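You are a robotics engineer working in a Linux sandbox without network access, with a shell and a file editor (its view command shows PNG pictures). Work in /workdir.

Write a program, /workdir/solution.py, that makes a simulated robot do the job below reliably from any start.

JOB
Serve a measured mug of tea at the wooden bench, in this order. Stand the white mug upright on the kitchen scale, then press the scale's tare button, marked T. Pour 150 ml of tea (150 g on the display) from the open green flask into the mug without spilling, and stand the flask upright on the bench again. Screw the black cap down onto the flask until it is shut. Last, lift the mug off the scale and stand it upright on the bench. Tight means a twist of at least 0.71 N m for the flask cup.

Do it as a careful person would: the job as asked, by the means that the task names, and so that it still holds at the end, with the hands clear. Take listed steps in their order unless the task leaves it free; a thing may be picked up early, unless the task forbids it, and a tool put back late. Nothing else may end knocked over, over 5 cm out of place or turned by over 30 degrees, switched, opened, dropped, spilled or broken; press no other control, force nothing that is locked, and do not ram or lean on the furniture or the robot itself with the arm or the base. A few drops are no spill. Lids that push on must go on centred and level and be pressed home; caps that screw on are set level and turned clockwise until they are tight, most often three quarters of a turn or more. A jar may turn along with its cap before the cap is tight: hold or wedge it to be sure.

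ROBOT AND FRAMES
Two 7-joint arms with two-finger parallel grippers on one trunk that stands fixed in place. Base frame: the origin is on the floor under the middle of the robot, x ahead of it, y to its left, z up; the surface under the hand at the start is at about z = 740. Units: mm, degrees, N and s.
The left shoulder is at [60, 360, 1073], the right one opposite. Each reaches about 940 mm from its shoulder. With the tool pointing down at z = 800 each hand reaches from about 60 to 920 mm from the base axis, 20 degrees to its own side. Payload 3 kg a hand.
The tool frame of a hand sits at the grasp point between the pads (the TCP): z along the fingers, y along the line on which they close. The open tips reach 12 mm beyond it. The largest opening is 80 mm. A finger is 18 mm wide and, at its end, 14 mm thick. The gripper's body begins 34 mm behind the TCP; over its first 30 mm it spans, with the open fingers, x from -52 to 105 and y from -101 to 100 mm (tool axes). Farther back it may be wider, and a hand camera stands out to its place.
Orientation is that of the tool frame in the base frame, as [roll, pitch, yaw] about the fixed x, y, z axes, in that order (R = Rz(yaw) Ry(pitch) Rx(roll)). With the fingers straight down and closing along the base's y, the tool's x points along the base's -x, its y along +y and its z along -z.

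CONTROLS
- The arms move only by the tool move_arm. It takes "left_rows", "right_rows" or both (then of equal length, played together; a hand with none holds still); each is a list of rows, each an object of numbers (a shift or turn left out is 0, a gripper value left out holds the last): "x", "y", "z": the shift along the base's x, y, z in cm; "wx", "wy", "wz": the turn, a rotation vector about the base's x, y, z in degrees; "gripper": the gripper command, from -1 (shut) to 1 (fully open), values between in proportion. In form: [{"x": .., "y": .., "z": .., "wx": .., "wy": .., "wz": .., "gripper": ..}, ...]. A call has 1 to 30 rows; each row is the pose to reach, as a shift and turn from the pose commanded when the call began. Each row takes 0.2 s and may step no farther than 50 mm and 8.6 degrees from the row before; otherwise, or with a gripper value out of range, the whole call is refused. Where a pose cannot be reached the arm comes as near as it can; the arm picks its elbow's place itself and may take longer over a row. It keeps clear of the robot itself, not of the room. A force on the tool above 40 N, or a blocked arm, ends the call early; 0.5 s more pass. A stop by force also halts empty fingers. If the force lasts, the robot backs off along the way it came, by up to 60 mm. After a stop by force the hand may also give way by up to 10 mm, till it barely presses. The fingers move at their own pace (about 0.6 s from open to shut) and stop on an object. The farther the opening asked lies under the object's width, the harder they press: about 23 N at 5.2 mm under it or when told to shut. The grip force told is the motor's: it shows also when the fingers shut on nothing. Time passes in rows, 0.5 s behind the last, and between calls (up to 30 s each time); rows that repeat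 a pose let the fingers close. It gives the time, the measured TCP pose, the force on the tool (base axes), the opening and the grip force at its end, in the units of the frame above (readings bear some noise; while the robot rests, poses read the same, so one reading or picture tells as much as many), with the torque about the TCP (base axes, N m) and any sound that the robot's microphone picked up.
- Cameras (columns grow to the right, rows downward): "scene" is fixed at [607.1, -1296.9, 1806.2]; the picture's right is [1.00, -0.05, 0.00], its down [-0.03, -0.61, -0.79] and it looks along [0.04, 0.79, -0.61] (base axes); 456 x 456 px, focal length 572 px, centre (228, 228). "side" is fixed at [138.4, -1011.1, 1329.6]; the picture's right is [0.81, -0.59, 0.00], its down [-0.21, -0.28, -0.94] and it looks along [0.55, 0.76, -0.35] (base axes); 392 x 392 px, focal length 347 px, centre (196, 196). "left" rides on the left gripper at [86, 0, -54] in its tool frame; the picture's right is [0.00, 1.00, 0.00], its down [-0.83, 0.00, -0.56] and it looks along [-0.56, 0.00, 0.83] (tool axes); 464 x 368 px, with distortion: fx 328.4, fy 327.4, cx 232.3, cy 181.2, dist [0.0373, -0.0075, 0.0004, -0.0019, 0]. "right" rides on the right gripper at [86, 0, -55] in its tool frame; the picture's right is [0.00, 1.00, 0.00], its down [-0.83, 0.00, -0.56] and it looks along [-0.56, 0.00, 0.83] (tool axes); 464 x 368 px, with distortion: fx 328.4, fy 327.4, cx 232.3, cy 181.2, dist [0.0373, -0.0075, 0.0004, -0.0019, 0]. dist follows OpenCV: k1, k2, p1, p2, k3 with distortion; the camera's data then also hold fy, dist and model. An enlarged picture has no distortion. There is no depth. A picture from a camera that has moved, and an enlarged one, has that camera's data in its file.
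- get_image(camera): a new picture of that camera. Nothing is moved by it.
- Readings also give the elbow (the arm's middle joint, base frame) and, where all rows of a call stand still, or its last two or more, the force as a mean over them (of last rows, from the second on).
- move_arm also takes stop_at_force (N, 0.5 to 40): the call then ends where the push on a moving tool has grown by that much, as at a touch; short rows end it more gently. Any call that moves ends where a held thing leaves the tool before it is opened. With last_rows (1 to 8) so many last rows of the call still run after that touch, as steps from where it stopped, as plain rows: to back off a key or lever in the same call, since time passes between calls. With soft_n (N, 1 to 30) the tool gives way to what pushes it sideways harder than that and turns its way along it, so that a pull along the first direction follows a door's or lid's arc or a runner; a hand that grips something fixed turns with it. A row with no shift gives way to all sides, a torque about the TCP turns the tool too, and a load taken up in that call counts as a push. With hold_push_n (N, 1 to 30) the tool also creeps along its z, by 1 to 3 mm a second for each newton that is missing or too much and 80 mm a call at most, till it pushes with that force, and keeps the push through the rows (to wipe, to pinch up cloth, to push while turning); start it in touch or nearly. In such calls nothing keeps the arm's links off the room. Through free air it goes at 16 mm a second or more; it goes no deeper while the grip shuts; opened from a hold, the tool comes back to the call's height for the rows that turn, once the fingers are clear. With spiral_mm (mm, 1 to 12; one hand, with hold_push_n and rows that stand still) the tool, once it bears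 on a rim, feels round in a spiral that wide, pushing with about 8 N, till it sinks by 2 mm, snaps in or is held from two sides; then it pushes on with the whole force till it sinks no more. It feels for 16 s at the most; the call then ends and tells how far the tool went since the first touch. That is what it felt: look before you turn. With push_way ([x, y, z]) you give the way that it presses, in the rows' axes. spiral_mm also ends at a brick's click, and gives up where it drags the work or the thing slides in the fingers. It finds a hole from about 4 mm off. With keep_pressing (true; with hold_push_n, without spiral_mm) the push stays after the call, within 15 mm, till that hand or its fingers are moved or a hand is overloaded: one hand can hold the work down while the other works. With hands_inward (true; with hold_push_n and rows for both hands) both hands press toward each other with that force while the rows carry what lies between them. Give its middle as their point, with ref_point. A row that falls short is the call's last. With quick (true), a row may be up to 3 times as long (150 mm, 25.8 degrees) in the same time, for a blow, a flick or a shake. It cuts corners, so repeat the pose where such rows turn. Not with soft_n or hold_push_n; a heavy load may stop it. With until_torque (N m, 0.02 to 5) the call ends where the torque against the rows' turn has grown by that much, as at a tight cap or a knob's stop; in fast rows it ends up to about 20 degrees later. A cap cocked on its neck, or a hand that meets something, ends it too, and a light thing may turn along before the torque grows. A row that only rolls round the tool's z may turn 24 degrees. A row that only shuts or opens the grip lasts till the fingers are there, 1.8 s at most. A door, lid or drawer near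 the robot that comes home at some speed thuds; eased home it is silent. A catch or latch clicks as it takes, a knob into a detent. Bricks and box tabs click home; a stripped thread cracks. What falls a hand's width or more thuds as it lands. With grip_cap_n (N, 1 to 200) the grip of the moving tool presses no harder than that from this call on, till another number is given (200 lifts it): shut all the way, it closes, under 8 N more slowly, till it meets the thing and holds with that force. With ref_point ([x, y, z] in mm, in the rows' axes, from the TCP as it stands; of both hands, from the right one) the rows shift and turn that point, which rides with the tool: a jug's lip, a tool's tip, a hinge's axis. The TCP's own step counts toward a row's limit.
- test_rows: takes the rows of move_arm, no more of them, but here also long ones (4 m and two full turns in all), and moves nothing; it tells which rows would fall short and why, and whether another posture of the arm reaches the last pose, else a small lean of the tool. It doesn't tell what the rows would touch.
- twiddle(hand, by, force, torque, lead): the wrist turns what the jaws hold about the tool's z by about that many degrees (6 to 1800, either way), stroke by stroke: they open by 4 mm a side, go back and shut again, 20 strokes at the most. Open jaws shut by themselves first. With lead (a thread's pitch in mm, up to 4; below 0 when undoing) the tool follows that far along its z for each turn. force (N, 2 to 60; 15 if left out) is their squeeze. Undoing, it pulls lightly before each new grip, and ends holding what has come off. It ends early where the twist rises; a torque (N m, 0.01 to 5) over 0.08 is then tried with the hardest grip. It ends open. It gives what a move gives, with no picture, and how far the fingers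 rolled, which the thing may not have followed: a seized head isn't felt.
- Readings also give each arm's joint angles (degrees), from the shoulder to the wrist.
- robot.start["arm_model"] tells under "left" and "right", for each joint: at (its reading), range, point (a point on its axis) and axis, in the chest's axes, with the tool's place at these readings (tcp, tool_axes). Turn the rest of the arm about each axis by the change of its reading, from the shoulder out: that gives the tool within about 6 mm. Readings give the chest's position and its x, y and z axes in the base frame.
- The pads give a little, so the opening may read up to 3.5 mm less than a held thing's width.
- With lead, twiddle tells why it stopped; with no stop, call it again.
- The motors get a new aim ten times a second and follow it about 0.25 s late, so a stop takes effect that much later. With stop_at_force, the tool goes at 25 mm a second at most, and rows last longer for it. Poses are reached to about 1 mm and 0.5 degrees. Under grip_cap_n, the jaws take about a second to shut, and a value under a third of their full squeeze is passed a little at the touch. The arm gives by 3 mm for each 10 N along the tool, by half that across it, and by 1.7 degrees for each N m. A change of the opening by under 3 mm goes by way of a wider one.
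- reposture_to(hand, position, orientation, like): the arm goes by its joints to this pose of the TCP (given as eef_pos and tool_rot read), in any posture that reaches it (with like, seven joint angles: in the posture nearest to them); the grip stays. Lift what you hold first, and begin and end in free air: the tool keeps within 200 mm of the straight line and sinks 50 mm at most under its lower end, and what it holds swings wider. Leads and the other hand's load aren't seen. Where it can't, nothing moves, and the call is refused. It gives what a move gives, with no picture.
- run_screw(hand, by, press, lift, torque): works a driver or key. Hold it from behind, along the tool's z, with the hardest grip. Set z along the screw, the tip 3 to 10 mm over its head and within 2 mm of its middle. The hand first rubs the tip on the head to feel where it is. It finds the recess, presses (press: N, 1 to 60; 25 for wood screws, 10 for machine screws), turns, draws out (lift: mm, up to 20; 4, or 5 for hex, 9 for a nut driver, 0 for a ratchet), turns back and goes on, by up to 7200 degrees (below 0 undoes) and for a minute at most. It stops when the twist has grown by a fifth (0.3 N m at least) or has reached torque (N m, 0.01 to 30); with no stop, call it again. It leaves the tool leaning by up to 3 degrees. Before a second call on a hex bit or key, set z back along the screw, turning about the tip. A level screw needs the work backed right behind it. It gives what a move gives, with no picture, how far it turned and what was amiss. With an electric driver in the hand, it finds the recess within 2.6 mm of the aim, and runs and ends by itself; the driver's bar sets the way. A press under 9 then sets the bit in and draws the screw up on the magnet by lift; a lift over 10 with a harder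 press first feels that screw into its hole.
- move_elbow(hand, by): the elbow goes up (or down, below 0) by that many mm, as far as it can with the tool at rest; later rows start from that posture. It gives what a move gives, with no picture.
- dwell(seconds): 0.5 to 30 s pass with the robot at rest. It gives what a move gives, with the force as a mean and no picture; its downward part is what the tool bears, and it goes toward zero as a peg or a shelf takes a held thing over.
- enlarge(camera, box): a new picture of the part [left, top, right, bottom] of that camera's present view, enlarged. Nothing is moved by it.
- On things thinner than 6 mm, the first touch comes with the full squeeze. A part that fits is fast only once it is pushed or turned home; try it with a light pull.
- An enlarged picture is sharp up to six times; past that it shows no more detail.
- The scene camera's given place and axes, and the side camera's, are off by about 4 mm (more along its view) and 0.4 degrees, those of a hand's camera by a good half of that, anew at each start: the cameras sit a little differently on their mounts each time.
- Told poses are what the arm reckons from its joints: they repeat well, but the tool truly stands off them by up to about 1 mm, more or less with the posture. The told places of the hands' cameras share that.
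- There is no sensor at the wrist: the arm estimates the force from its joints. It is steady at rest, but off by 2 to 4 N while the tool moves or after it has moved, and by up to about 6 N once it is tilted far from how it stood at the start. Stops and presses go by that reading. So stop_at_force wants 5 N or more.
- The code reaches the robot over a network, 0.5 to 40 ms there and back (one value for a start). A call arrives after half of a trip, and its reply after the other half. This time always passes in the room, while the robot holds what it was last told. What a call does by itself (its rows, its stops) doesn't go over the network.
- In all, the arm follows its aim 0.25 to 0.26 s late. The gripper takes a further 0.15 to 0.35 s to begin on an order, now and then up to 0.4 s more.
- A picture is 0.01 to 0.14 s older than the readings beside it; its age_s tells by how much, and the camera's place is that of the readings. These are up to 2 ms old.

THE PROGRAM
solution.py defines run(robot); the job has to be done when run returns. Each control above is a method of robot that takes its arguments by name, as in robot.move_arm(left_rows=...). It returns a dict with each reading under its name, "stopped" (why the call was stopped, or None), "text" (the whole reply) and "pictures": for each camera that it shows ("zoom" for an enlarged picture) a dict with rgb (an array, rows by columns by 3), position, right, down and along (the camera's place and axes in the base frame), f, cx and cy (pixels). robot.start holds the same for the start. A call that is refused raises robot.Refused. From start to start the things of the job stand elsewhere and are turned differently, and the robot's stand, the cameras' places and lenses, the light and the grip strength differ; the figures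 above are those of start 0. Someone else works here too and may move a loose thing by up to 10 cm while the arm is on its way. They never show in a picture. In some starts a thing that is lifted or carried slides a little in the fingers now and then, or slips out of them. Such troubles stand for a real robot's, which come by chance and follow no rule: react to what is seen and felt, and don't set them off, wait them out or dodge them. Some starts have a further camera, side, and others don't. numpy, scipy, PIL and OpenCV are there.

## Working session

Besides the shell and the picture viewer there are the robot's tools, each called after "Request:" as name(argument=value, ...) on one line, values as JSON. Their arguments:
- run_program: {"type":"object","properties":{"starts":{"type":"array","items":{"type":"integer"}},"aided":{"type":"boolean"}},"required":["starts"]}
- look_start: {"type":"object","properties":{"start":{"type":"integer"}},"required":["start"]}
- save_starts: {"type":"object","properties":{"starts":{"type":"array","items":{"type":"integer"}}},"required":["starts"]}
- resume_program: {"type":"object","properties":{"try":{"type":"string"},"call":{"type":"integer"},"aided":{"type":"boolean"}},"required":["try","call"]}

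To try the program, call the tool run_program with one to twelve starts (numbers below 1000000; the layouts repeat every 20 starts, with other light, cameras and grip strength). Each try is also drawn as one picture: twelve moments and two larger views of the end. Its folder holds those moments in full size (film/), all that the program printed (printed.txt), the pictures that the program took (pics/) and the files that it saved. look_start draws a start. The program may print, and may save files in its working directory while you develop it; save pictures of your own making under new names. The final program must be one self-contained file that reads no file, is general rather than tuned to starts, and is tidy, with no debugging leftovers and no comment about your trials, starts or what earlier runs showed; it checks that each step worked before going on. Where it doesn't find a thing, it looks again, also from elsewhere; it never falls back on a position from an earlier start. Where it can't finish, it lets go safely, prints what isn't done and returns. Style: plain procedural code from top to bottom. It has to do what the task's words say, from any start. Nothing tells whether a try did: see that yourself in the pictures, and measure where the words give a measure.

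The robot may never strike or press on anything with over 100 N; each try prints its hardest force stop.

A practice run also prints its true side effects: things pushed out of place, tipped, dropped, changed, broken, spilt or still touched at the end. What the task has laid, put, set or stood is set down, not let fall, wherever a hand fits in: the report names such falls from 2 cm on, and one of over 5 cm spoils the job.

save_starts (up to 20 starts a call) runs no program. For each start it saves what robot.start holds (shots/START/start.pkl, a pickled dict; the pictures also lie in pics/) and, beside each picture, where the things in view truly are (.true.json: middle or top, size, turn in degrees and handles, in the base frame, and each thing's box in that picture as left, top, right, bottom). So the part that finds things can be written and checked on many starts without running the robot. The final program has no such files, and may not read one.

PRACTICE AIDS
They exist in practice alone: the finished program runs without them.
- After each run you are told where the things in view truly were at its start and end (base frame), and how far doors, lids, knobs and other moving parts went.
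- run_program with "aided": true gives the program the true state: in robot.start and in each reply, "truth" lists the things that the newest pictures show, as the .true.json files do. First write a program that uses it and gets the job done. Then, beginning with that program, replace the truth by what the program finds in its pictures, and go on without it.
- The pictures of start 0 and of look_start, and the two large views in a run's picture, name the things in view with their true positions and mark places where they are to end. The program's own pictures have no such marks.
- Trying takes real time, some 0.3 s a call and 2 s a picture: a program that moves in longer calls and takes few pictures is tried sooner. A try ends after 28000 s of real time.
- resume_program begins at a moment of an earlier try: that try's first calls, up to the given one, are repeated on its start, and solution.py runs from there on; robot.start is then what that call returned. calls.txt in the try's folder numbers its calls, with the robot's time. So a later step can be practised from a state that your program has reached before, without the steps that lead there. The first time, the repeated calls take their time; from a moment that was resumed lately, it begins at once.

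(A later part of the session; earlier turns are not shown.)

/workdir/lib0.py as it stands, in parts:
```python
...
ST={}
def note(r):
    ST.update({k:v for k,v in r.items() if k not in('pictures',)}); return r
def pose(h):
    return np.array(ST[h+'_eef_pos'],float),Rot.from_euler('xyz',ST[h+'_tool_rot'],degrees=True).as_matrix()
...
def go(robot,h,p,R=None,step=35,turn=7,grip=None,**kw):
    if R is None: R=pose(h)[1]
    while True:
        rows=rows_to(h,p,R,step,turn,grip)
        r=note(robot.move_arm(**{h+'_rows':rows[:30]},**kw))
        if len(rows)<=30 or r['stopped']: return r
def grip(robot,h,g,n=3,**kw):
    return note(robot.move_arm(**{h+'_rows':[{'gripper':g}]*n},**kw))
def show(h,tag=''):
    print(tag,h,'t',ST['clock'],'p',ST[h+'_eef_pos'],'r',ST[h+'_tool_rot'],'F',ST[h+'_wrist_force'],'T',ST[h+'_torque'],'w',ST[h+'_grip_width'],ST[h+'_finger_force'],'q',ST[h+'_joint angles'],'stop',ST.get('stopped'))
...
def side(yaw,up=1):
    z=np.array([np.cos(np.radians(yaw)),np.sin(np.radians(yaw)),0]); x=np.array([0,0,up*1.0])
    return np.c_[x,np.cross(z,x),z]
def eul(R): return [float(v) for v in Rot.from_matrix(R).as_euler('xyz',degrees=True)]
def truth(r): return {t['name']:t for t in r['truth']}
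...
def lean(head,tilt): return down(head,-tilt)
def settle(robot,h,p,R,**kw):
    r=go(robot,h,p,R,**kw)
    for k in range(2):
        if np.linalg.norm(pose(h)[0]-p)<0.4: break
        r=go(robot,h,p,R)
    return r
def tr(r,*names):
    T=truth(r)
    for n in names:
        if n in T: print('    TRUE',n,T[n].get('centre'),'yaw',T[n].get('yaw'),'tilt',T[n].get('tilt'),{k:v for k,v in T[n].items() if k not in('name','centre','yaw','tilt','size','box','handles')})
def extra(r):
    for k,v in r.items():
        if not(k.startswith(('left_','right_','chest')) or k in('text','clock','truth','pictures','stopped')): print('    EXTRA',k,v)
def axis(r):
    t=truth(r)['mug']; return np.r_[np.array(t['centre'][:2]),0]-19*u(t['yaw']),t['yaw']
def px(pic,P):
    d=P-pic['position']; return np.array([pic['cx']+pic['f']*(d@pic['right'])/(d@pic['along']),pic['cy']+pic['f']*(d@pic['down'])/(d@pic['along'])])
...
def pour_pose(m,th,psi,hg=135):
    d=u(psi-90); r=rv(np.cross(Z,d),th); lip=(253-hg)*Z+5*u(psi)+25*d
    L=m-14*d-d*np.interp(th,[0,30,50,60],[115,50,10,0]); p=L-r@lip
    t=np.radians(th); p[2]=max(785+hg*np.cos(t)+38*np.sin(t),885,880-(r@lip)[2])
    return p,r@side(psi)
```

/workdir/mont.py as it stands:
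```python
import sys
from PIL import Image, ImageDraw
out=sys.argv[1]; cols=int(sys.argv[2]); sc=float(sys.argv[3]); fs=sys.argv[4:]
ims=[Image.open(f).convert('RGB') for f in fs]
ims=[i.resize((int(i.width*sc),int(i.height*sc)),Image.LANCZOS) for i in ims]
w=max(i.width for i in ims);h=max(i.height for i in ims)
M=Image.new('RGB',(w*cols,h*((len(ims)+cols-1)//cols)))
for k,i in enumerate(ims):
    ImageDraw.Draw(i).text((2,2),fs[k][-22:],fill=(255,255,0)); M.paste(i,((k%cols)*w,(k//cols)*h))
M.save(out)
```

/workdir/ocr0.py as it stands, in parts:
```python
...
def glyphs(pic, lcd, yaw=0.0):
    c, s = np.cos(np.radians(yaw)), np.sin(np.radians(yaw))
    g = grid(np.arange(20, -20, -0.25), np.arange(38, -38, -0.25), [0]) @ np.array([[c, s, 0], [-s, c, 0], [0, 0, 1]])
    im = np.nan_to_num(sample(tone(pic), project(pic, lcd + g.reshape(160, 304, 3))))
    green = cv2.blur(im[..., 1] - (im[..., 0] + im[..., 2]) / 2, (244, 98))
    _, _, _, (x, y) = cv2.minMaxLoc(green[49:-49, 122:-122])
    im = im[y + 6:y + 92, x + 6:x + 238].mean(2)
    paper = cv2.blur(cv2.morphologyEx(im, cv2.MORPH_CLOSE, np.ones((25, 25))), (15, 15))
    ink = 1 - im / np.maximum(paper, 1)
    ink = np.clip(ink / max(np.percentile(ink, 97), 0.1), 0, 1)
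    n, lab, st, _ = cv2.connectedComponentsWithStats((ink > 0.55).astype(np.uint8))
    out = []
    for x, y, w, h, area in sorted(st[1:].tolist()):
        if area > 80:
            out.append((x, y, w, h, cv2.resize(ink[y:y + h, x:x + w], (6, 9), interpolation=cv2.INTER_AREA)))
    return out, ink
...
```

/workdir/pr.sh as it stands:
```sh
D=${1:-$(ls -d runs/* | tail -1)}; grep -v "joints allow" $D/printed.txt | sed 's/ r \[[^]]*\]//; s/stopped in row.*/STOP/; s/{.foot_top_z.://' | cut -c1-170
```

```bash
cd /workdir; python3 ocr0.py | grep "^    '" > digits.txt; sed -i 's/y + 6:y + 92/y + 3:y + 94/' ocr0.py; python3 ocr0.py | grep "^    '" > digits.txt
(cat lib0.py vis0.py; sed -n '2,/^if __name/p' ocr0.py | head -n -1; echo "DIG={"; cat digits.txt; echo "}"; cat <<'E'
def read(robot,box,lcd):
    pic=robot.enlarge(camera='right',box=box)['pictures']['zoom']
    G,_=glyphs(pic,lcd); s=''
    for g in G: s+=min(DIG,key=lambda k:((np.array([int(c) for c in DIG[k].replace(' ','')])/9-g[4].ravel())**2).sum())
    return s
E
) > lib1.py
cat lib1.py > solution.py; cat >> solution.py <<'E'
def run(robot):
    r=note(robot.start); rr=robot.get_image(camera='right'); m,y=axis(rr); pic=rr['pictures']['right']
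    D=np.array([694,-2,758.5]); c=px(pic,D); box=[int(c[0]-60),int(c[1]-48),int(c[0]+60),int(c[1]+48)]
    h='left'
    def tilt(): return round(np.degrees(np.arccos(pose(h)[1][2,0])),2)
    def watch(n):
        for k in range(n):
            print((ST['clock'],tilt(),read(robot,box,D)),end=' ',flush=True); note(robot.move_arm(left_rows=[{}]))
        print()
    for th,n,turn in [(78,1,1),(82,12,1),(78,4,5),(83,9,2),(79,4,5),(84.5,5,2),(80,4,5),(85,5,2),(78,4,8)]:
        p,R=pour_pose(m,th,18); r=go(robot,h,p,R,step=15,turn=turn); print('th',th); watch(n)
    for th in (60,45,30,15,0):
        p,R=pour_pose(m,th,18); r=go(robot,h,p,R,step=15,turn=4)
    print(read(robot,box,D))
    r=go(robot,'right',[450,-300,1100],lean(0,0)); show('right')
    S=np.array([590,40,0.]); R=side(10); g=S+875*Z-5*R[:,2]
    r=go(robot,h,g+35*Z,R,step=20,turn=3); show(h,'over')
    r=go(robot,h,g-5*Z,R,step=4,stop_at_force=6); show(h,'down'); tr(r,'vacuum flask')
    r=grip(robot,h,1); tr(r,'vacuum flask')
    r=go(robot,h,pose(h)[0]-70*R[:,2],R,step=10); tr(r,'vacuum flask')
    r=go(robot,h,[520,200,1080],R); show(h,'up')
    r=note(robot.reposture_to(hand=h,position=[560,300,1080],orientation=eul(lean(0,0)),like=[5,0,5,110,0,70,10])); show(h,'flip')
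    h='right'; f=np.r_[truth(r)['vacuum flask']['centre'][:2],0]; R=side(0); g=f+825*Z-5*R[:,2]
    r=note(robot.reposture_to(hand=h,position=[float(v) for v in g-110*R[:,2]+150*Z],orientation=eul(R),like=[63,14,-35,126,-111,63,-35])); show(h,'flip')
    r=settle(robot,h,g-70*R[:,2],R); show(h,'pre'); robot.get_image(camera=h)
    r=go(robot,h,g,R,step=5,stop_at_force=8)
    r=grip(robot,h,-1); show(h,'shut'); tr(r,'vacuum flask')
    h='left'; c=np.array([620,300,0.]); R=lean(0,0); g=c+788*Z
    r=settle(robot,h,g+60*Z,R); robot.get_image(camera=h)
    r=go(robot,h,g,R,step=5,stop_at_force=8)
    r=grip(robot,h,-1); show(h,'shut'); tr(r,'flask cup')
    r=go(robot,h,g+295*Z,R); tr(r,'flask cup'); robot.get_image(camera=h)
    r=settle(robot,h,f+(993+48+12)*Z,R); show(h,'over'); tr(r,'flask cup','vacuum flask'); robot.get_image(camera=h); robot.get_image(camera='scene')
    r=go(robot,h,f+(993+48-70)*Z,R,step=4,stop_at_force=7); show(h,'seat'); extra(r); tr(r,'flask cup','vacuum flask')
    robot.get_image(camera=h); robot.get_image(camera='right'); robot.get_image(camera='scene')
E
```

```text
(no output)
```

Request:
resume_program(try="runs/006_start0", call=48, aided=true)

```text
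start 0: the program ran to its end; ended at 156 s after 143 calls; force stops 0; side effects: flask is still touched; flask/cap is still touched; picture: runs/007_start0/film.png
truly, at the start (base frame, mm): mug middle [518.0, -269.0, 787.0], turned -147.0 degrees; kitchen scale pan top [798.0, -2.0, 758.0], turned -90.0 degrees; kitchen scale tare button middle [694.0, -57.0, 759.0], slid to -0.0 (shut 0.0, open 2.0); vacuum flask middle [779.0, 238.0, 866.0], turned 141.0 degrees; side bench top [740.0, 0.0, 740.0], turned 90.0 degrees; flask cup middle [620.0, 300.0, 773.0], turned 90.0 degrees
truly, at the end (base frame, mm): mug middle [789.0, -14.0, 805.0], turned -120.0 degrees; kitchen scale pan top [798.0, -2.0, 758.0], turned -90.0 degrees; kitchen scale tare button middle [694.0, -57.0, 759.0], slid to -0.0 (shut 0.0, open 2.0); vacuum flask middle [589.0, 40.0, 867.0], turned 122.0 degrees; side bench top [740.0, 0.0, 740.0], turned 90.0 degrees; flask cup middle [591.0, 40.0, 1026.0], turned 91.0 degrees; kitchen scale middle [780.0, -2.0, 749.0], turned -90.0 degrees
truly, parts that move: kitchen scale tare button slides from 0 (shut) to 2 (open) mm: -0 at the start, -0 to -0 on the way, -0 at the end
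4.2, 159.2, -134.2, 70.1, -36.0] stop None
flip left t 128.7 p [560.2, 299.6, 1079.9] r [-179.9, 0.0, 179.8] F [-0.7, 0.9, -0.9] T [0.0, -0.04, -0.12] w 80.0 0.1 q [5.0, -7.8, 1.8, 126.2, 0.4, 61.6, 6.4] stop None
flip right t 132.6 p [475.2, 40.3, 974.7] r [96.5, -89.8, 83.5] F [-2.8, -1.5, -1.4] T [-0.06, -0.39, 0.05] w 80.0 0.1 q [78.7, 16.8, -18.9, 135.7, -114.4, 72.2, -23.3] stop None
pre right t 135.6 p [514.5, 40.1, 825.2] r [43.3, -89.8, 136.5] F [-2.0, -1.1, 1.8] T [-0.13, -0.09, 0.02] w 80.0 0.1 q [74.0, 42.9, -16.9, 122.2, -115.4, 72.8, -9.4] stop None
shut right t 140.7 p [584.6, 39.9, 824.9] r [-91.8, -89.7, -88.0] F [-2.7, 0.1, -0.4] T [0.09, -0.35, 0.04] w 74.1 22.4 q [68.3, 47.0, -19.2, 113.7, -120.5, 67.1, -9.8] stop None
    TRUE vacuum flask [589.0, 40.0, 866.0] yaw 122.0 tilt 0 {'foot_top_z': [740.0, 993.0]}
shut left t 148.6 p [619.6, 299.8, 788.1] r [180.0, 0.1, 179.7] F [0.1, 0.2, 0.2] T [-0.05, 0.18, 0.19] w 73.5 22.2 q [4.9, 30.5, 1.1, 123.4, -1.3, 26.0, 6.7] stop None
    TRUE flask cup [620.0, 300.0, 773.0] yaw 90.0 tilt 0 {'foot_top_z': [740.0, 806.0]}
    TRUE flask cup [620.0, 300.0, 1068.0] yaw 91.0 tilt 0 {'foot_top_z': [1034.0, 1101.0]}
over left t 154.4 p [589.8, 39.8, 1053.2] r [-180.0, 0.3, -179.6] F [0.4, 0.3, 0.2] T [-0.01, 0.13, -0.02] w 73.5 23.2 q [19.1, 13.2, 13.1, 104.4, -3.6, 62.5, 33.9] stop None
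    TRUE flask cup [590.0, 40.0, 1038.0] yaw 91.0 tilt 0 {'foot_top_z': [1005.0, 1071.0]}
    TRUE vacuum flask [589.0, 40.0, 867.0] yaw 122.0 tilt 0 {'foot_top_z': [740.0, 993.0]}
seat left t 156.1 p [590.4, 39.5, 1041.0] r [179.9, 0.1, -179.7] F [0.6, -0.9, 2.4] T [0.28, 0.22, -0.1] w 73.5 22.9 q [19.2, 14.1, 13.0, 105.0, -3.7, 61.3, 33.8] stop stopped in row 6 (left hand): the force on the tool changed by as much as was asked; the commanded pose now lies on the row's line, as far along as the tool got
    EXTRA left joints allow a turn about the tool's z of [250.0, -90.0]
    EXTRA stopped in row 6 (left hand) the force on the tool changed by as much as was asked; the commanded pose now lies on the row's line, as far along as the tool got
    TRUE flask cup [591.0, 40.0, 1026.0] yaw 91.0 tilt 0 {'foot_top_z': [993.0, 1059.0]}
    TRUE vacuum flask [589.0, 40.0, 867.0] yaw 122.0 tilt 0 {'foot_top_z': [740.0, 993.0]}
```

```bash
cd /workdir; D=$(ls -d runs/* | tail -1); head -18 $D/printed.txt | sed 's/np.float64//g; s/[()]//g; s/, /,/g'; sh pr.sh | tail -n +19; tail -3 $D/calls.txt; python3 mont.py pics/m.png 4 0.8 $(ls $D/pics/*.png | grep -v zoom | tail -8)
```

```text
th 78
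62.4,77.6,'0g' 
th 82
64.7,82.2,'5g' 65.4,82.2,'24g' 66.2,82.2,'34g' 66.9,82.2,'42g' 67.6,82.2,'48g' 68.3,82.2,'52g' 69.1,82.2,'56g' 69.8,82.2,'59g' 70.5,82.2,'62g' 71.3,82.2,'65g' 72.0,82.2,'67g' 72.7,82.2,'70g' 
th 78
74.2,78.2,'73g' 74.9,78.2,'70g' 75.6,78.2,'70g' 76.3,78.2,'70g' 
th 83
78.2,82.7,'70g' 78.9,82.8,'75g' 79.6,82.8,'78g' 80.3,82.8,'81g' 81.1,82.8,'83g' 81.8,82.8,'85g' 82.5,82.8,'87g' 83.3,82.8,'88g' 84.0,82.8,'90g' 
th 79
85.4,79.1,'92g' 86.2,79.2,'92g' 86.9,79.2,'92g' 87.6,79.2,'92g' 
th 84.5
89.5,84.3,'92g' 90.2,84.2,'106g' 90.9,84.2,'111g' 91.7,84.2,'116g' 92.4,84.2,'119g' 
th 80
93.8,80.1,'125g' 94.5,80.1,'125g' 95.3,80.1,'125g' 96.0,80.1,'125g' 
th 85
97.9,85.0,'125g' 98.6,85.0,'137g' 99.3,85.0,'141g' 100.1,85.0,'145g' 100.8,85.0,'147g' 
th 78
102.2,77.7,'151g' 103.0,77.9,'151g' 103.7,77.9,'151g' 104.4,77.8,'151g' 
151g
 right t 114.0 p [450.3, -300.2, 1099.6] F [-1.2, 0.8, -0.8] T [-0.14, -0.14, 0.09] w 80.0 0.1 q [-33.1, -36.1, 36.3, 142.1, 22.3, 69.4, -10.4] stop None
over left t 116.5 p [584.9, 39.3, 910.2] F [-0.7, 2.7, -7.2] T [0.16, 0.24, -0.26] w 73.7 23.0 q [70.9, 31.9, -25.5, 126.4, -115.0, 67.2, -15.4] stop None
down left t 119.4 p [585.4, 39.5, 875.2] F [-2.0, 0.8, -7.5] T [0.21, 0.35, 0.02] w 73.7 22.7 q [69.8, 37.1, -24.1, 124.3, -115.1, 67.8, -12.1] stop STOP
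    TRUE vacuum flask [590.0, 40.0, 867.0] yaw 122.0 tilt 0  [740.0, 993.0]}
    TRUE vacuum flask [590.0, 40.0, 866.0] yaw 123.0 tilt 0  [740.0, 993.0]}
    TRUE vacuum flask [590.0, 40.0, 866.0] yaw 123.0 tilt 0  [740.0, 993.0]}
up left t 124.9 p [519.8, 199.7, 1080.0] F [-1.6, 1.5, -2.1] T [0.13, 0.19, 0.0] w 80.0 0.1 q [66.0, -21.7, -34.2, 159.2, -134.2, 70.1, -36.0] stop None
flip left t 128.7 p [560.2, 299.6, 1079.9] F [-0.7, 0.9, -0.9] T [0.0, -0.04, -0.12] w 80.0 0.1 q [5.0, -7.8, 1.8, 126.2, 0.4, 61.6, 6.4] stop None
flip right t 132.6 p [475.2, 40.3, 974.7] F [-2.8, -1.5, -1.4] T [-0.06, -0.39, 0.05] w 80.0 0.1 q [78.7, 16.8, -18.9, 135.7, -114.4, 72.2, -23.3] stop None
pre right t 135.6 p [514.5, 40.1, 825.2] F [-2.0, -1.1, 1.8] T [-0.13, -0.09, 0.02] w 80.0 0.1 q [74.0, 42.9, -16.9, 122.2, -115.4, 72.8, -9.4] stop None
shut right t 140.7 p [584.6, 39.9, 824.9] F [-2.7, 0.1, -0.4] T [0.09, -0.35, 0.04] w 74.1 22.4 q [68.3, 47.0, -19.2, 113.7, -120.5, 67.1, -9.8] stop None
    TRUE vacuum flask [589.0, 40.0, 866.0] yaw 122.0 tilt 0  [740.0, 993.0]}
shut left t 148.6 p [619.6, 299.8, 788.1] F [0.1, 0.2, 0.2] T [-0.05, 0.18, 0.19] w 73.5 22.2 q [4.9, 30.5, 1.1, 123.4, -1.3, 26.0, 6.7] stop None
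    TRUE flask cup [620.0, 300.0, 773.0] yaw 90.0 tilt 0  [740.0, 806.0]}
    TRUE flask cup [620.0, 300.0, 1068.0] yaw 91.0 tilt 0  [1034.0, 1101.0]}
over left t 154.4 p [589.8, 39.8, 1053.2] F [0.4, 0.3, 0.2] T [-0.01, 0.13, -0.02] w 73.5 23.2 q [19.1, 13.2, 13.1, 104.4, -3.6, 62.5, 33.9] stop None
    TRUE flask cup [590.0, 40.0, 1038.0] yaw 91.0 tilt 0  [1005.0, 1071.0]}
    TRUE vacuum flask [589.0, 40.0, 867.0] yaw 122.0 tilt 0  [740.0, 993.0]}
seat left t 156.1 p [590.4, 39.5, 1041.0] F [0.6, -0.9, 2.4] T [0.28, 0.22, -0.1] w 73.5 22.9 q [19.2, 14.1, 13.0, 105.0, -3.7, 61.3, 33.8] stop STOP
    EXTRA STOP
    TRUE flask cup [591.0, 40.0, 1026.0] yaw 91.0 tilt 0  [993.0, 1059.0]}
    TRUE vacuum flask [589.0, 40.0, 867.0] yaw 122.0 tilt 0  [740.0, 993.0]}
189 156.1 s get_image
190 156.1 s get_image
191 156.1 s get_image
```

View /workdir/pics/m.png

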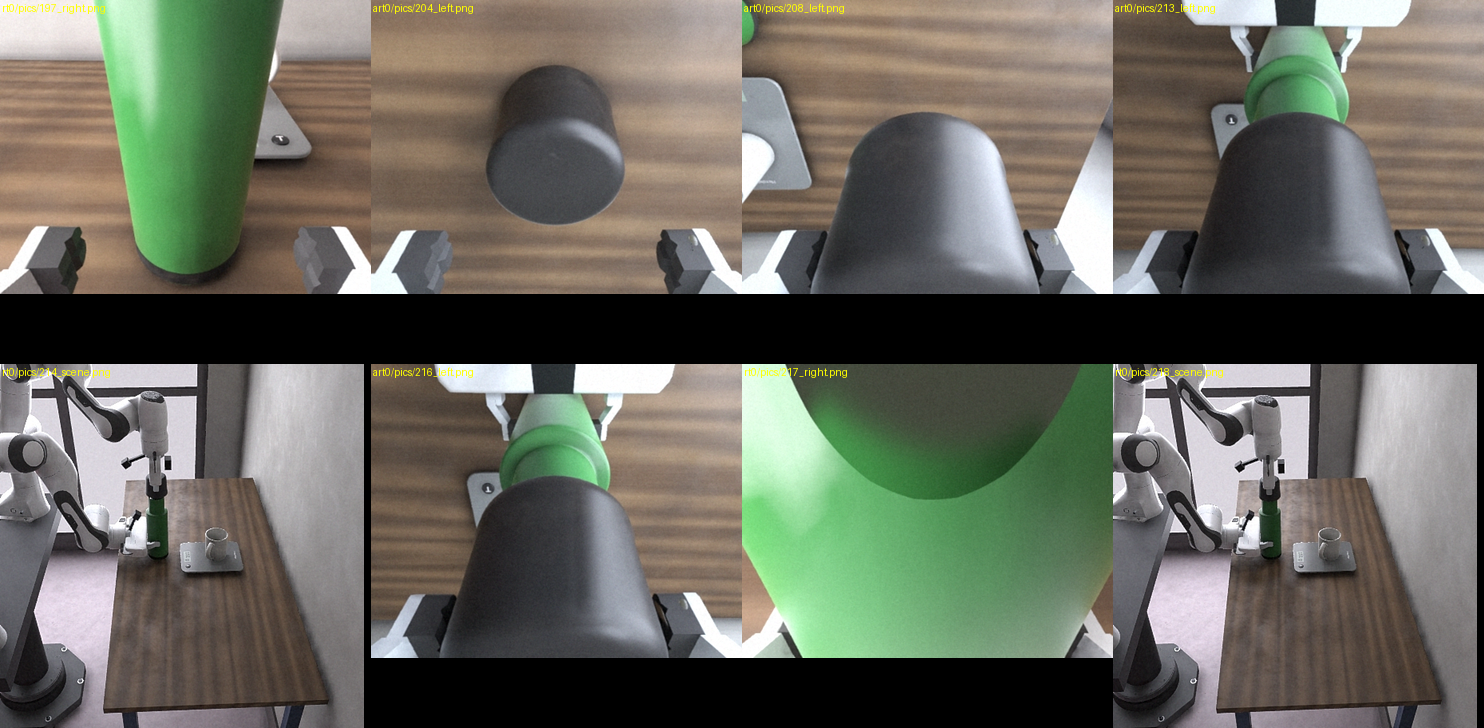

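```bash
cd /workdir
cat lib1.py > solution.py; cat >> solution.py <<'E'
def run(robot):
    r=note(robot.start); h='left'
    def rep(r,tag):
        show(h,tag); print('   R',ST['right_wrist_force'],ST['right_torque']); extra(r); tr(robot.get_image(camera='scene'),'flask cup','vacuum flask')
    r=note(robot.move_arm(left_rows=[{}]*8,hold_push_n=10)); rep(r,'push')
    for k in range(3):
        r=note(robot.move_arm(left_rows=[{'wz':8*(i+1)} for i in range(8)],hold_push_n=8)) if k==0 else note(robot.move_arm(left_rows=[{'wz':-8*(i+1)} for i in range(10)],hold_push_n=8,until_torque=0.9)); rep(r,'turn')
    r=note(robot.twiddle(hand=h,by=720,force=23,torque=0.9,lead=3)); rep(r,'twiddle')
    print(r['text'][-400:])
    robot.enlarge(camera='side',box=[60,80,200,220])
E
```

```text
(no output)
```

Request:
resume_program(try="runs/007_start0", call=188, aided=true)

```text
start 0: the program ran to its end; ended at 190 s after 11 calls; force stops 0; side effects: flask is still touched; picture: runs/008_start0/film.png
truly, at the start (base frame, mm): mug middle [518.0, -269.0, 787.0], turned -147.0 degrees; kitchen scale pan top [798.0, -2.0, 758.0], turned -90.0 degrees; kitchen scale tare button middle [694.0, -57.0, 759.0], slid to -0.0 (shut 0.0, open 2.0); vacuum flask middle [779.0, 238.0, 866.0], turned 141.0 degrees; side bench top [740.0, 0.0, 740.0], turned 90.0 degrees; flask cup middle [620.0, 300.0, 773.0], turned 90.0 degrees
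truly, at the end (base frame, mm): mug middle [789.0, -14.0, 805.0], turned -120.0 degrees; kitchen scale pan top [798.0, -2.0, 758.0], turned -90.0 degrees; vacuum flask middle [588.0, 40.0, 866.0], turned 120.0 degrees; side bench top [740.0, 0.0, 740.0], turned 90.0 degrees; flask cup middle [588.0, 40.0, 972.0], turned 121.0 degrees; kitchen scale middle [780.0, -2.0, 749.0], turned -90.0 degrees
truly, parts that move: kitchen scale tare button slides from 0 (shut) to 2 (open) mm: -0 at the start, -0 to -0 on the way, -0 at the end
f [250.0, -90.0]
    TRUE flask cup [590.0, 40.0, 1002.0] yaw 91.0 tilt 0 {'foot_top_z': [969.0, 1035.0]}
    TRUE vacuum flask [589.0, 40.0, 867.0] yaw 122.0 tilt 0 {'foot_top_z': [740.0, 993.0]}
turn left t 160.3 p [589.5, 40.0, 999.8] r [179.8, 0.1, -116.1] F [-0.3, -0.5, 1.3] T [0.08, 0.2, 0.29] w 73.5 23.2 q [25.7, 16.2, 5.9, 107.9, -2.0, 56.2, 96.4] stop None
   R [-2.7, -4.1, -0.1] [-0.02, -0.35, 0.08]
    EXTRA left joints allow a turn about the tool's z of [340.0, -20.0]
    TRUE flask cup [590.0, 41.0, 985.0] yaw 154.0 tilt 0 {'foot_top_z': [951.0, 1018.0]}
    TRUE vacuum flask [589.0, 40.0, 867.0] yaw 122.0 tilt 0 {'foot_top_z': [740.0, 993.0]}
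turn left t 162.8 p [589.3, 40.0, 990.7] r [-179.9, 0.2, 163.8] F [-2.4, 0.4, 7.8] T [-0.04, 0.22, 0.09] w 73.5 22.2 q [17.2, 17.1, 15.0, 108.8, -5.3, 54.6, 18.5] stop None
   R [-2.2, -2.9, -0.3] [0.01, -0.35, -0.11]
    EXTRA left joints allow a turn about the tool's z of [260.0, -100.0]
    TRUE flask cup [590.0, 40.0, 976.0] yaw 74.0 tilt 0 {'foot_top_z': [942.0, 1009.0]}
    TRUE vacuum flask [589.0, 40.0, 867.0] yaw 122.0 tilt 0 {'foot_top_z': [740.0, 993.0]}
turn left t 165.3 p [589.7, 39.9, 989.9] r [-179.8, 0.2, 84.1] F [-1.8, 0.8, 5.6] T [-0.23, 0.3, -0.04] w 73.5 22.8 q [8.1, 18.4, 24.9, 108.4, -9.0, 55.2, -58.9] stop None
   R [-2.9, -1.2, -1.2] [0.04, -0.38, -0.31]
    EXTRA left joints allow a turn about the tool's z of [180.0, -180.0]
    TRUE flask cup [589.0, 39.0, 975.0] yaw -6.0 tilt 0 {'foot_top_z': [941.0, 1008.0]}
    TRUE vacuum flask [589.0, 39.0, 867.0] yaw 122.0 tilt 0 {'foot_top_z': [740.0, 993.0]}
twiddle left t 189.5 p [589.1, 39.3, 988.4] r [-179.7, 0.0, 82.3] F [0.1, 0.2, 0.1] T [0.08, 0.06, -0.11] w 80.0 0.0 q [7.4, 18.6, 25.8, 108.4, -9.6, 55.4, -60.2] stop the twist at the wrist rose to the torque asked for
   R [-1.4, -3.1, 1.2] [-0.06, -0.21, 0.17]
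    EXTRA fingers rolled 239.0
    EXTRA strokes 4
    TRUE flask cup [588.0, 40.0, 972.0] yaw 121.0 tilt 0 {'foot_top_z': [939.0, 1005.0]}
    TRUE vacuum flask [588.0, 40.0, 866.0] yaw 120.0 tilt 0 {'foot_top_z': [740.0, 993.0]}
-1.16, -2.92, 1.3]
right_torque: [-0.06, -0.21, 0.17]
right_grip_width: 74.3
right_finger_force: 22.8
right_joint angles: [68.3, 47.0, -19.2, 113.8, -120.5, 67.2, -10.0]
right_elbow: [190.0, -106.0, 1231.0]
chest position: [-0.2, 0.1, 1073.2]
chest axes: [[1.0, 0.0, 0.0], [0.0, 1.0, 0.0], [0.0, 0.0, 1.0]]
fingers rolled: 239.0
strokes: 4
stopped: the twist at the wrist rose to the torque asked for
```

```bash
cd /workdir; D=$(ls -d runs/* | tail -1); grep -v "joints allow" $D/printed.txt | cut -c1-250 | head -30
```

```text
push left t 158.2 p [589.7, 39.9, 1017.4] r [179.9, 0.1, -179.7] F [-0.3, 0.1, 0.8] T [-0.04, 0.05, 0.22] w 73.5 22.6 q [19.3, 15.3, 12.9, 107.0, -4.1, 58.1, 34.1] stop None
   R [-2.9, -4.4, 0.4] [0.01, -0.28, 0.14]
    TRUE flask cup [590.0, 40.0, 1002.0] yaw 91.0 tilt 0 {'foot_top_z': [969.0, 1035.0]}
    TRUE vacuum flask [589.0, 40.0, 867.0] yaw 122.0 tilt 0 {'foot_top_z': [740.0, 993.0]}
turn left t 160.3 p [589.5, 40.0, 999.8] r [179.8, 0.1, -116.1] F [-0.3, -0.5, 1.3] T [0.08, 0.2, 0.29] w 73.5 23.2 q [25.7, 16.2, 5.9, 107.9, -2.0, 56.2, 96.4] stop None
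   R [-2.7, -4.1, -0.1] [-0.02, -0.35, 0.08]
    TRUE flask cup [590.0, 41.0, 985.0] yaw 154.0 tilt 0 {'foot_top_z': [951.0, 1018.0]}
    TRUE vacuum flask [589.0, 40.0, 867.0] yaw 122.0 tilt 0 {'foot_top_z': [740.0, 993.0]}
turn left t 162.8 p [589.3, 40.0, 990.7] r [-179.9, 0.2, 163.8] F [-2.4, 0.4, 7.8] T [-0.04, 0.22, 0.09] w 73.5 22.2 q [17.2, 17.1, 15.0, 108.8, -5.3, 54.6, 18.5] stop None
   R [-2.2, -2.9, -0.3] [0.01, -0.35, -0.11]
    TRUE flask cup [590.0, 40.0, 976.0] yaw 74.0 tilt 0 {'foot_top_z': [942.0, 1009.0]}
    TRUE vacuum flask [589.0, 40.0, 867.0] yaw 122.0 tilt 0 {'foot_top_z': [740.0, 993.0]}
turn left t 165.3 p [589.7, 39.9, 989.9] r [-179.8, 0.2, 84.1] F [-1.8, 0.8, 5.6] T [-0.23, 0.3, -0.04] w 73.5 22.8 q [8.1, 18.4, 24.9, 108.4, -9.0, 55.2, -58.9] stop None
   R [-2.9, -1.2, -1.2] [0.04, -0.38, -0.31]
    TRUE flask cup [589.0, 39.0, 975.0] yaw -6.0 tilt 0 {'foot_top_z': [941.0, 1008.0]}
    TRUE vacuum flask [589.0, 39.0, 867.0] yaw 122.0 tilt 0 {'foot_top_z': [740.0, 993.0]}
twiddle left t 189.5 p [589.1, 39.3, 988.4] r [-179.7, 0.0, 82.3] F [0.1, 0.2, 0.1] T [0.08, 0.06, -0.11] w 80.0 0.0 q [7.4, 18.6, 25.8, 108.4, -9.6, 55.4, -60.2] stop the twist at the wrist rose to the torque asked for
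   R [-1.4, -3.1, 1.2] [-0.06, -0.21, 0.17]
    EXTRA fingers rolled 239.0
    EXTRA strokes 4
    TRUE flask cup [588.0, 40.0, 972.0] yaw 121.0 tilt 0 {'foot_top_z': [939.0, 1005.0]}
    TRUE vacuum flask [588.0, 40.0, 866.0] yaw 120.0 tilt 0 {'foot_top_z': [740.0, 993.0]}
-1.16, -2.92, 1.3]
right_torque: [-0.06, -0.21, 0.17]
right_grip_width: 74.3
right_finger_force: 22.8
right_joint angles: [68.3, 47.0, -19.2, 113.8, -120.5, 67.2, -10.0]
right_elbow: [190.0, -106.0, 1231.0]
chest position: [-0.2, 0.1, 1073.2]
chest axes: [[1.0, 0.0, 0.0], [0.0, 1.0, 0.0], [0.0, 0.0, 1.0]]
```

```bash
cd /workdir
tail -4 runs/008_start0/calls.txt
cat lib1.py > solution.py; cat >> solution.py <<'E'
def run(robot):
    r=note(robot.start); h='left'
    def rep(tag,pic=True):
        t=[]
        for k in range(3):
            r=note(robot.dwell(seconds=0.5)); t.append([r['left_torque'][2],r['right_torque'][2]])
        s=''
        if pic:
            T=truth(robot.get_image(camera='scene')); s=[T[n]['yaw'] for n in('flask cup','vacuum flask')]
        print(tag,np.round(np.array(t).T,2).tolist(),'yaw',ST['left_tool_rot'][2],s)
    rep('open'); grip(robot,h,-1); rep('shut')
    for k in range(12):
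        r=note(robot.move_arm(left_rows=[{'wz':-0.75},{'wz':-1.5}] if k<8 else [{'wz':-3},{'wz':-6}])); 
        if 'heard' in r: print(r['heard'])
        rep(k)
    grip(robot,h,1); rep('open')
E
```

```text
196 165.3 s get_image
197 189.5 s twiddle
198 189.5 s get_image
199 189.5 s enlarge
```

Request:
resume_program(try="runs/008_start0", call=197, aided=true)

```text
start 0: the program ran to its end; ended at 249 s after 74 calls; force stops 0; side effects: flask is still touched; picture: runs/009_start0/film.png
truly, at the start (base frame, mm): mug middle [518.0, -269.0, 787.0], turned -147.0 degrees; kitchen scale pan top [798.0, -2.0, 758.0], turned -90.0 degrees; kitchen scale tare button middle [694.0, -57.0, 759.0], slid to -0.0 (shut 0.0, open 2.0); vacuum flask middle [779.0, 238.0, 866.0], turned 141.0 degrees; side bench top [740.0, 0.0, 740.0], turned 90.0 degrees; flask cup middle [620.0, 300.0, 773.0], turned 90.0 degrees
truly, at the end (base frame, mm): mug middle [789.0, -14.0, 805.0], turned -120.0 degrees; kitchen scale pan top [798.0, -2.0, 758.0], turned -90.0 degrees; kitchen scale tare button middle [694.0, -57.0, 759.0], slid to -0.0 (shut 0.0, open 2.0); vacuum flask middle [588.0, 40.0, 866.0], turned 120.0 degrees; side bench top [740.0, 0.0, 740.0], turned 90.0 degrees; flask cup middle [588.0, 40.0, 972.0], turned 114.0 degrees; kitchen scale middle [780.0, -2.0, 749.0], turned -90.0 degrees
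truly, parts that move: kitchen scale tare button slides from 0 (shut) to 2 (open) mm: -0 at the start, -0 to -0 on the way, -0 at the end
open [[-0.04, -0.05, -0.07], [0.16, 0.15, 0.14]] yaw 82.3 [121.0, 120.0]
shut [[-0.02, -0.04, -0.02], [0.16, 0.08, 0.06]] yaw 82.3 [121.0, 120.0]
0 [[0.28, 0.3, 0.31], [-0.39, -0.32, -0.34]] yaw 81.4 [121.0, 120.0]
1 [[0.99, 0.97, 0.91], [-0.82, -0.91, -0.86]] yaw 80.6 [120.0, 119.0]
2 [[1.25, 1.22, 1.05], [-1.25, -1.22, -1.03]] yaw 79.7 [119.0, 118.0]
3 [[1.08, 0.91, 0.94], [-1.24, -1.17, -1.2]] yaw 77.8 [119.0, 118.0]
4 [[1.04, 1.02, 1.05], [-1.14, -1.06, -1.14]] yaw 76.5 [120.0, 119.0]
5 [[0.89, 0.93, 0.95], [-0.76, -0.73, -0.79]] yaw 74.5 [120.0, 119.0]
6 [[0.98, 0.92, 0.85], [-0.81, -0.8, -0.73]] yaw 73.2 [120.0, 119.0]
7 [[0.74, 0.84, 0.73], [-0.76, -0.81, -0.77]] yaw 71.6 [120.0, 119.0]
8 [[1.33, 1.31, 1.26], [-1.27, -1.23, -1.2]] yaw 66.2 [118.0, 118.0]
9 [[1.15, 1.29, 1.16], [-1.24, -1.33, -1.24]] yaw 60.5 [112.0, 118.0]
10 [[1.26, 1.16, 1.12], [-1.16, -1.15, -1.12]] yaw 54.2 [112.0, 118.0]
11 [[1.17, 1.17, 1.11], [-1.11, -1.08, -1.03]] yaw 48.2 [112.0, 118.0]
open [[-0.01, 0.0, 0.02], [0.03, -0.02, 0.0]] yaw 46.1 [114.0, 120.0]
```

```bash
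cd /workdir; ls; echo ------; cat lib0.py
```

```text
c1.py
c2.py
cat2.py
digits.txt
disp.py
k1.py
k2.py
kin.py
lib0.py
lib1.py
mont.py
ocr0.py
pics
pr.sh
prof.py
runs
shots
solution.py
start0
summ.py
vis0.py
------
import numpy as np, pickle, time
from scipy.spatial.transform import Rotation as Rot
from PIL import Image
ST={}
def note(r):
    ST.update({k:v for k,v in r.items() if k not in('pictures',)}); return r
def pose(h):
    return np.array(ST[h+'_eef_pos'],float),Rot.from_euler('xyz',ST[h+'_tool_rot'],degrees=True).as_matrix()
def rows_to(h,p,R,step=35,turn=7,grip=None):
    p0,R0=pose(h); d=np.array(p)-p0; w=np.degrees(Rot.from_matrix(R@R0.T).as_rotvec())
    n=max(1,int(np.ceil(max(np.linalg.norm(d)/step,np.linalg.norm(w)/turn))))
    rows=[]
    for i in range(1,n+1):
        f=i/n; r=dict(zip(['x','y','z','wx','wy','wz'],[float(v) for v in np.r_[d*f/10,w*f]]))
        if grip is not None: r['gripper']=grip
        rows.append(r)
    return rows
def go(robot,h,p,R=None,step=35,turn=7,grip=None,**kw):
    if R is None: R=pose(h)[1]
    while True:
        rows=rows_to(h,p,R,step,turn,grip)
        r=note(robot.move_arm(**{h+'_rows':rows[:30]},**kw))
        if len(rows)<=30 or r['stopped']: return r
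def grip(robot,h,g,n=3,**kw):
    return note(robot.move_arm(**{h+'_rows':[{'gripper':g}]*n},**kw))
def show(h,tag=''):
    print(tag,h,'t',ST['clock'],'p',ST[h+'_eef_pos'],'r',ST[h+'_tool_rot'],'F',ST[h+'_wrist_force'],'T',ST[h+'_torque'],'w',ST[h+'_grip_width'],ST[h+'_finger_force'],'q',ST[h+'_joint angles'],'stop',ST.get('stopped'))
def down(yaw=0,pitch=0):
    return (Rot.from_euler('z',yaw,degrees=True)*Rot.from_euler('y',pitch,degrees=True)).as_matrix()@np.diag([-1.,1,-1])
def side(yaw,up=1):
    z=np.array([np.cos(np.radians(yaw)),np.sin(np.radians(yaw)),0]); x=np.array([0,0,up*1.0])
    return np.c_[x,np.cross(z,x),z]
def eul(R): return [float(v) for v in Rot.from_matrix(R).as_euler('xyz',degrees=True)]
def truth(r): return {t['name']:t for t in r['truth']}
Z=np.array([0,0,1.])
def u(d): return np.array([np.cos(np.radians(d)),np.sin(np.radians(d)),0])
def rv(a,deg): return Rot.from_rotvec(np.array(a,float)/np.linalg.norm(a)*np.radians(deg)).as_matrix()
def lean(head,tilt): return down(head,-tilt)
def settle(robot,h,p,R,**kw):
    r=go(robot,h,p,R,**kw)
    for k in range(2):
        if np.linalg.norm(pose(h)[0]-p)<0.4: break
        r=go(robot,h,p,R)
    return r
def tr(r,*names):
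    T=truth(r)
    for n in names:
        if n in T: print('    TRUE',n,T[n].get('centre'),'yaw',T[n].get('yaw'),'tilt',T[n].get('tilt'),{k:v for k,v in T[n].items() if k not in('name','centre','yaw','tilt','size','box','handles')})
def extra(r):
    for k,v in r.items():
        if not(k.startswith(('left_','right_','chest')) or k in('text','clock','truth','pictures','stopped')): print('    EXTRA',k,v)
def axis(r):
    t=truth(r)['mug']; return np.r_[np.array(t['centre'][:2]),0]-19*u(t['yaw']),t['yaw']
def px(pic,P):
    d=P-pic['position']; return np.array([pic['cx']+pic['f']*(d@pic['right'])/(d@pic['along']),pic['cy']+pic['f']*(d@pic['down'])/(d@pic['along'])])
def view(target,head,elev,dist):
    R=lean(head,56-elev); c=target-dist*(R@[-0.56,0,0.83]); return c-R@[86,0,-54],R
def pour_pose(m,th,psi,hg=135):
    d=u(psi-90); r=rv(np.cross(Z,d),th); lip=(253-hg)*Z+5*u(psi)+25*d
    L=m-14*d-d*np.interp(th,[0,30,50,60],[115,50,10,0]); p=L-r@lip
    t=np.radians(th); p[2]=max(785+hg*np.cos(t)+38*np.sin(t),885,880-(r@lip)[2])
    return p,r@side(psi)
```

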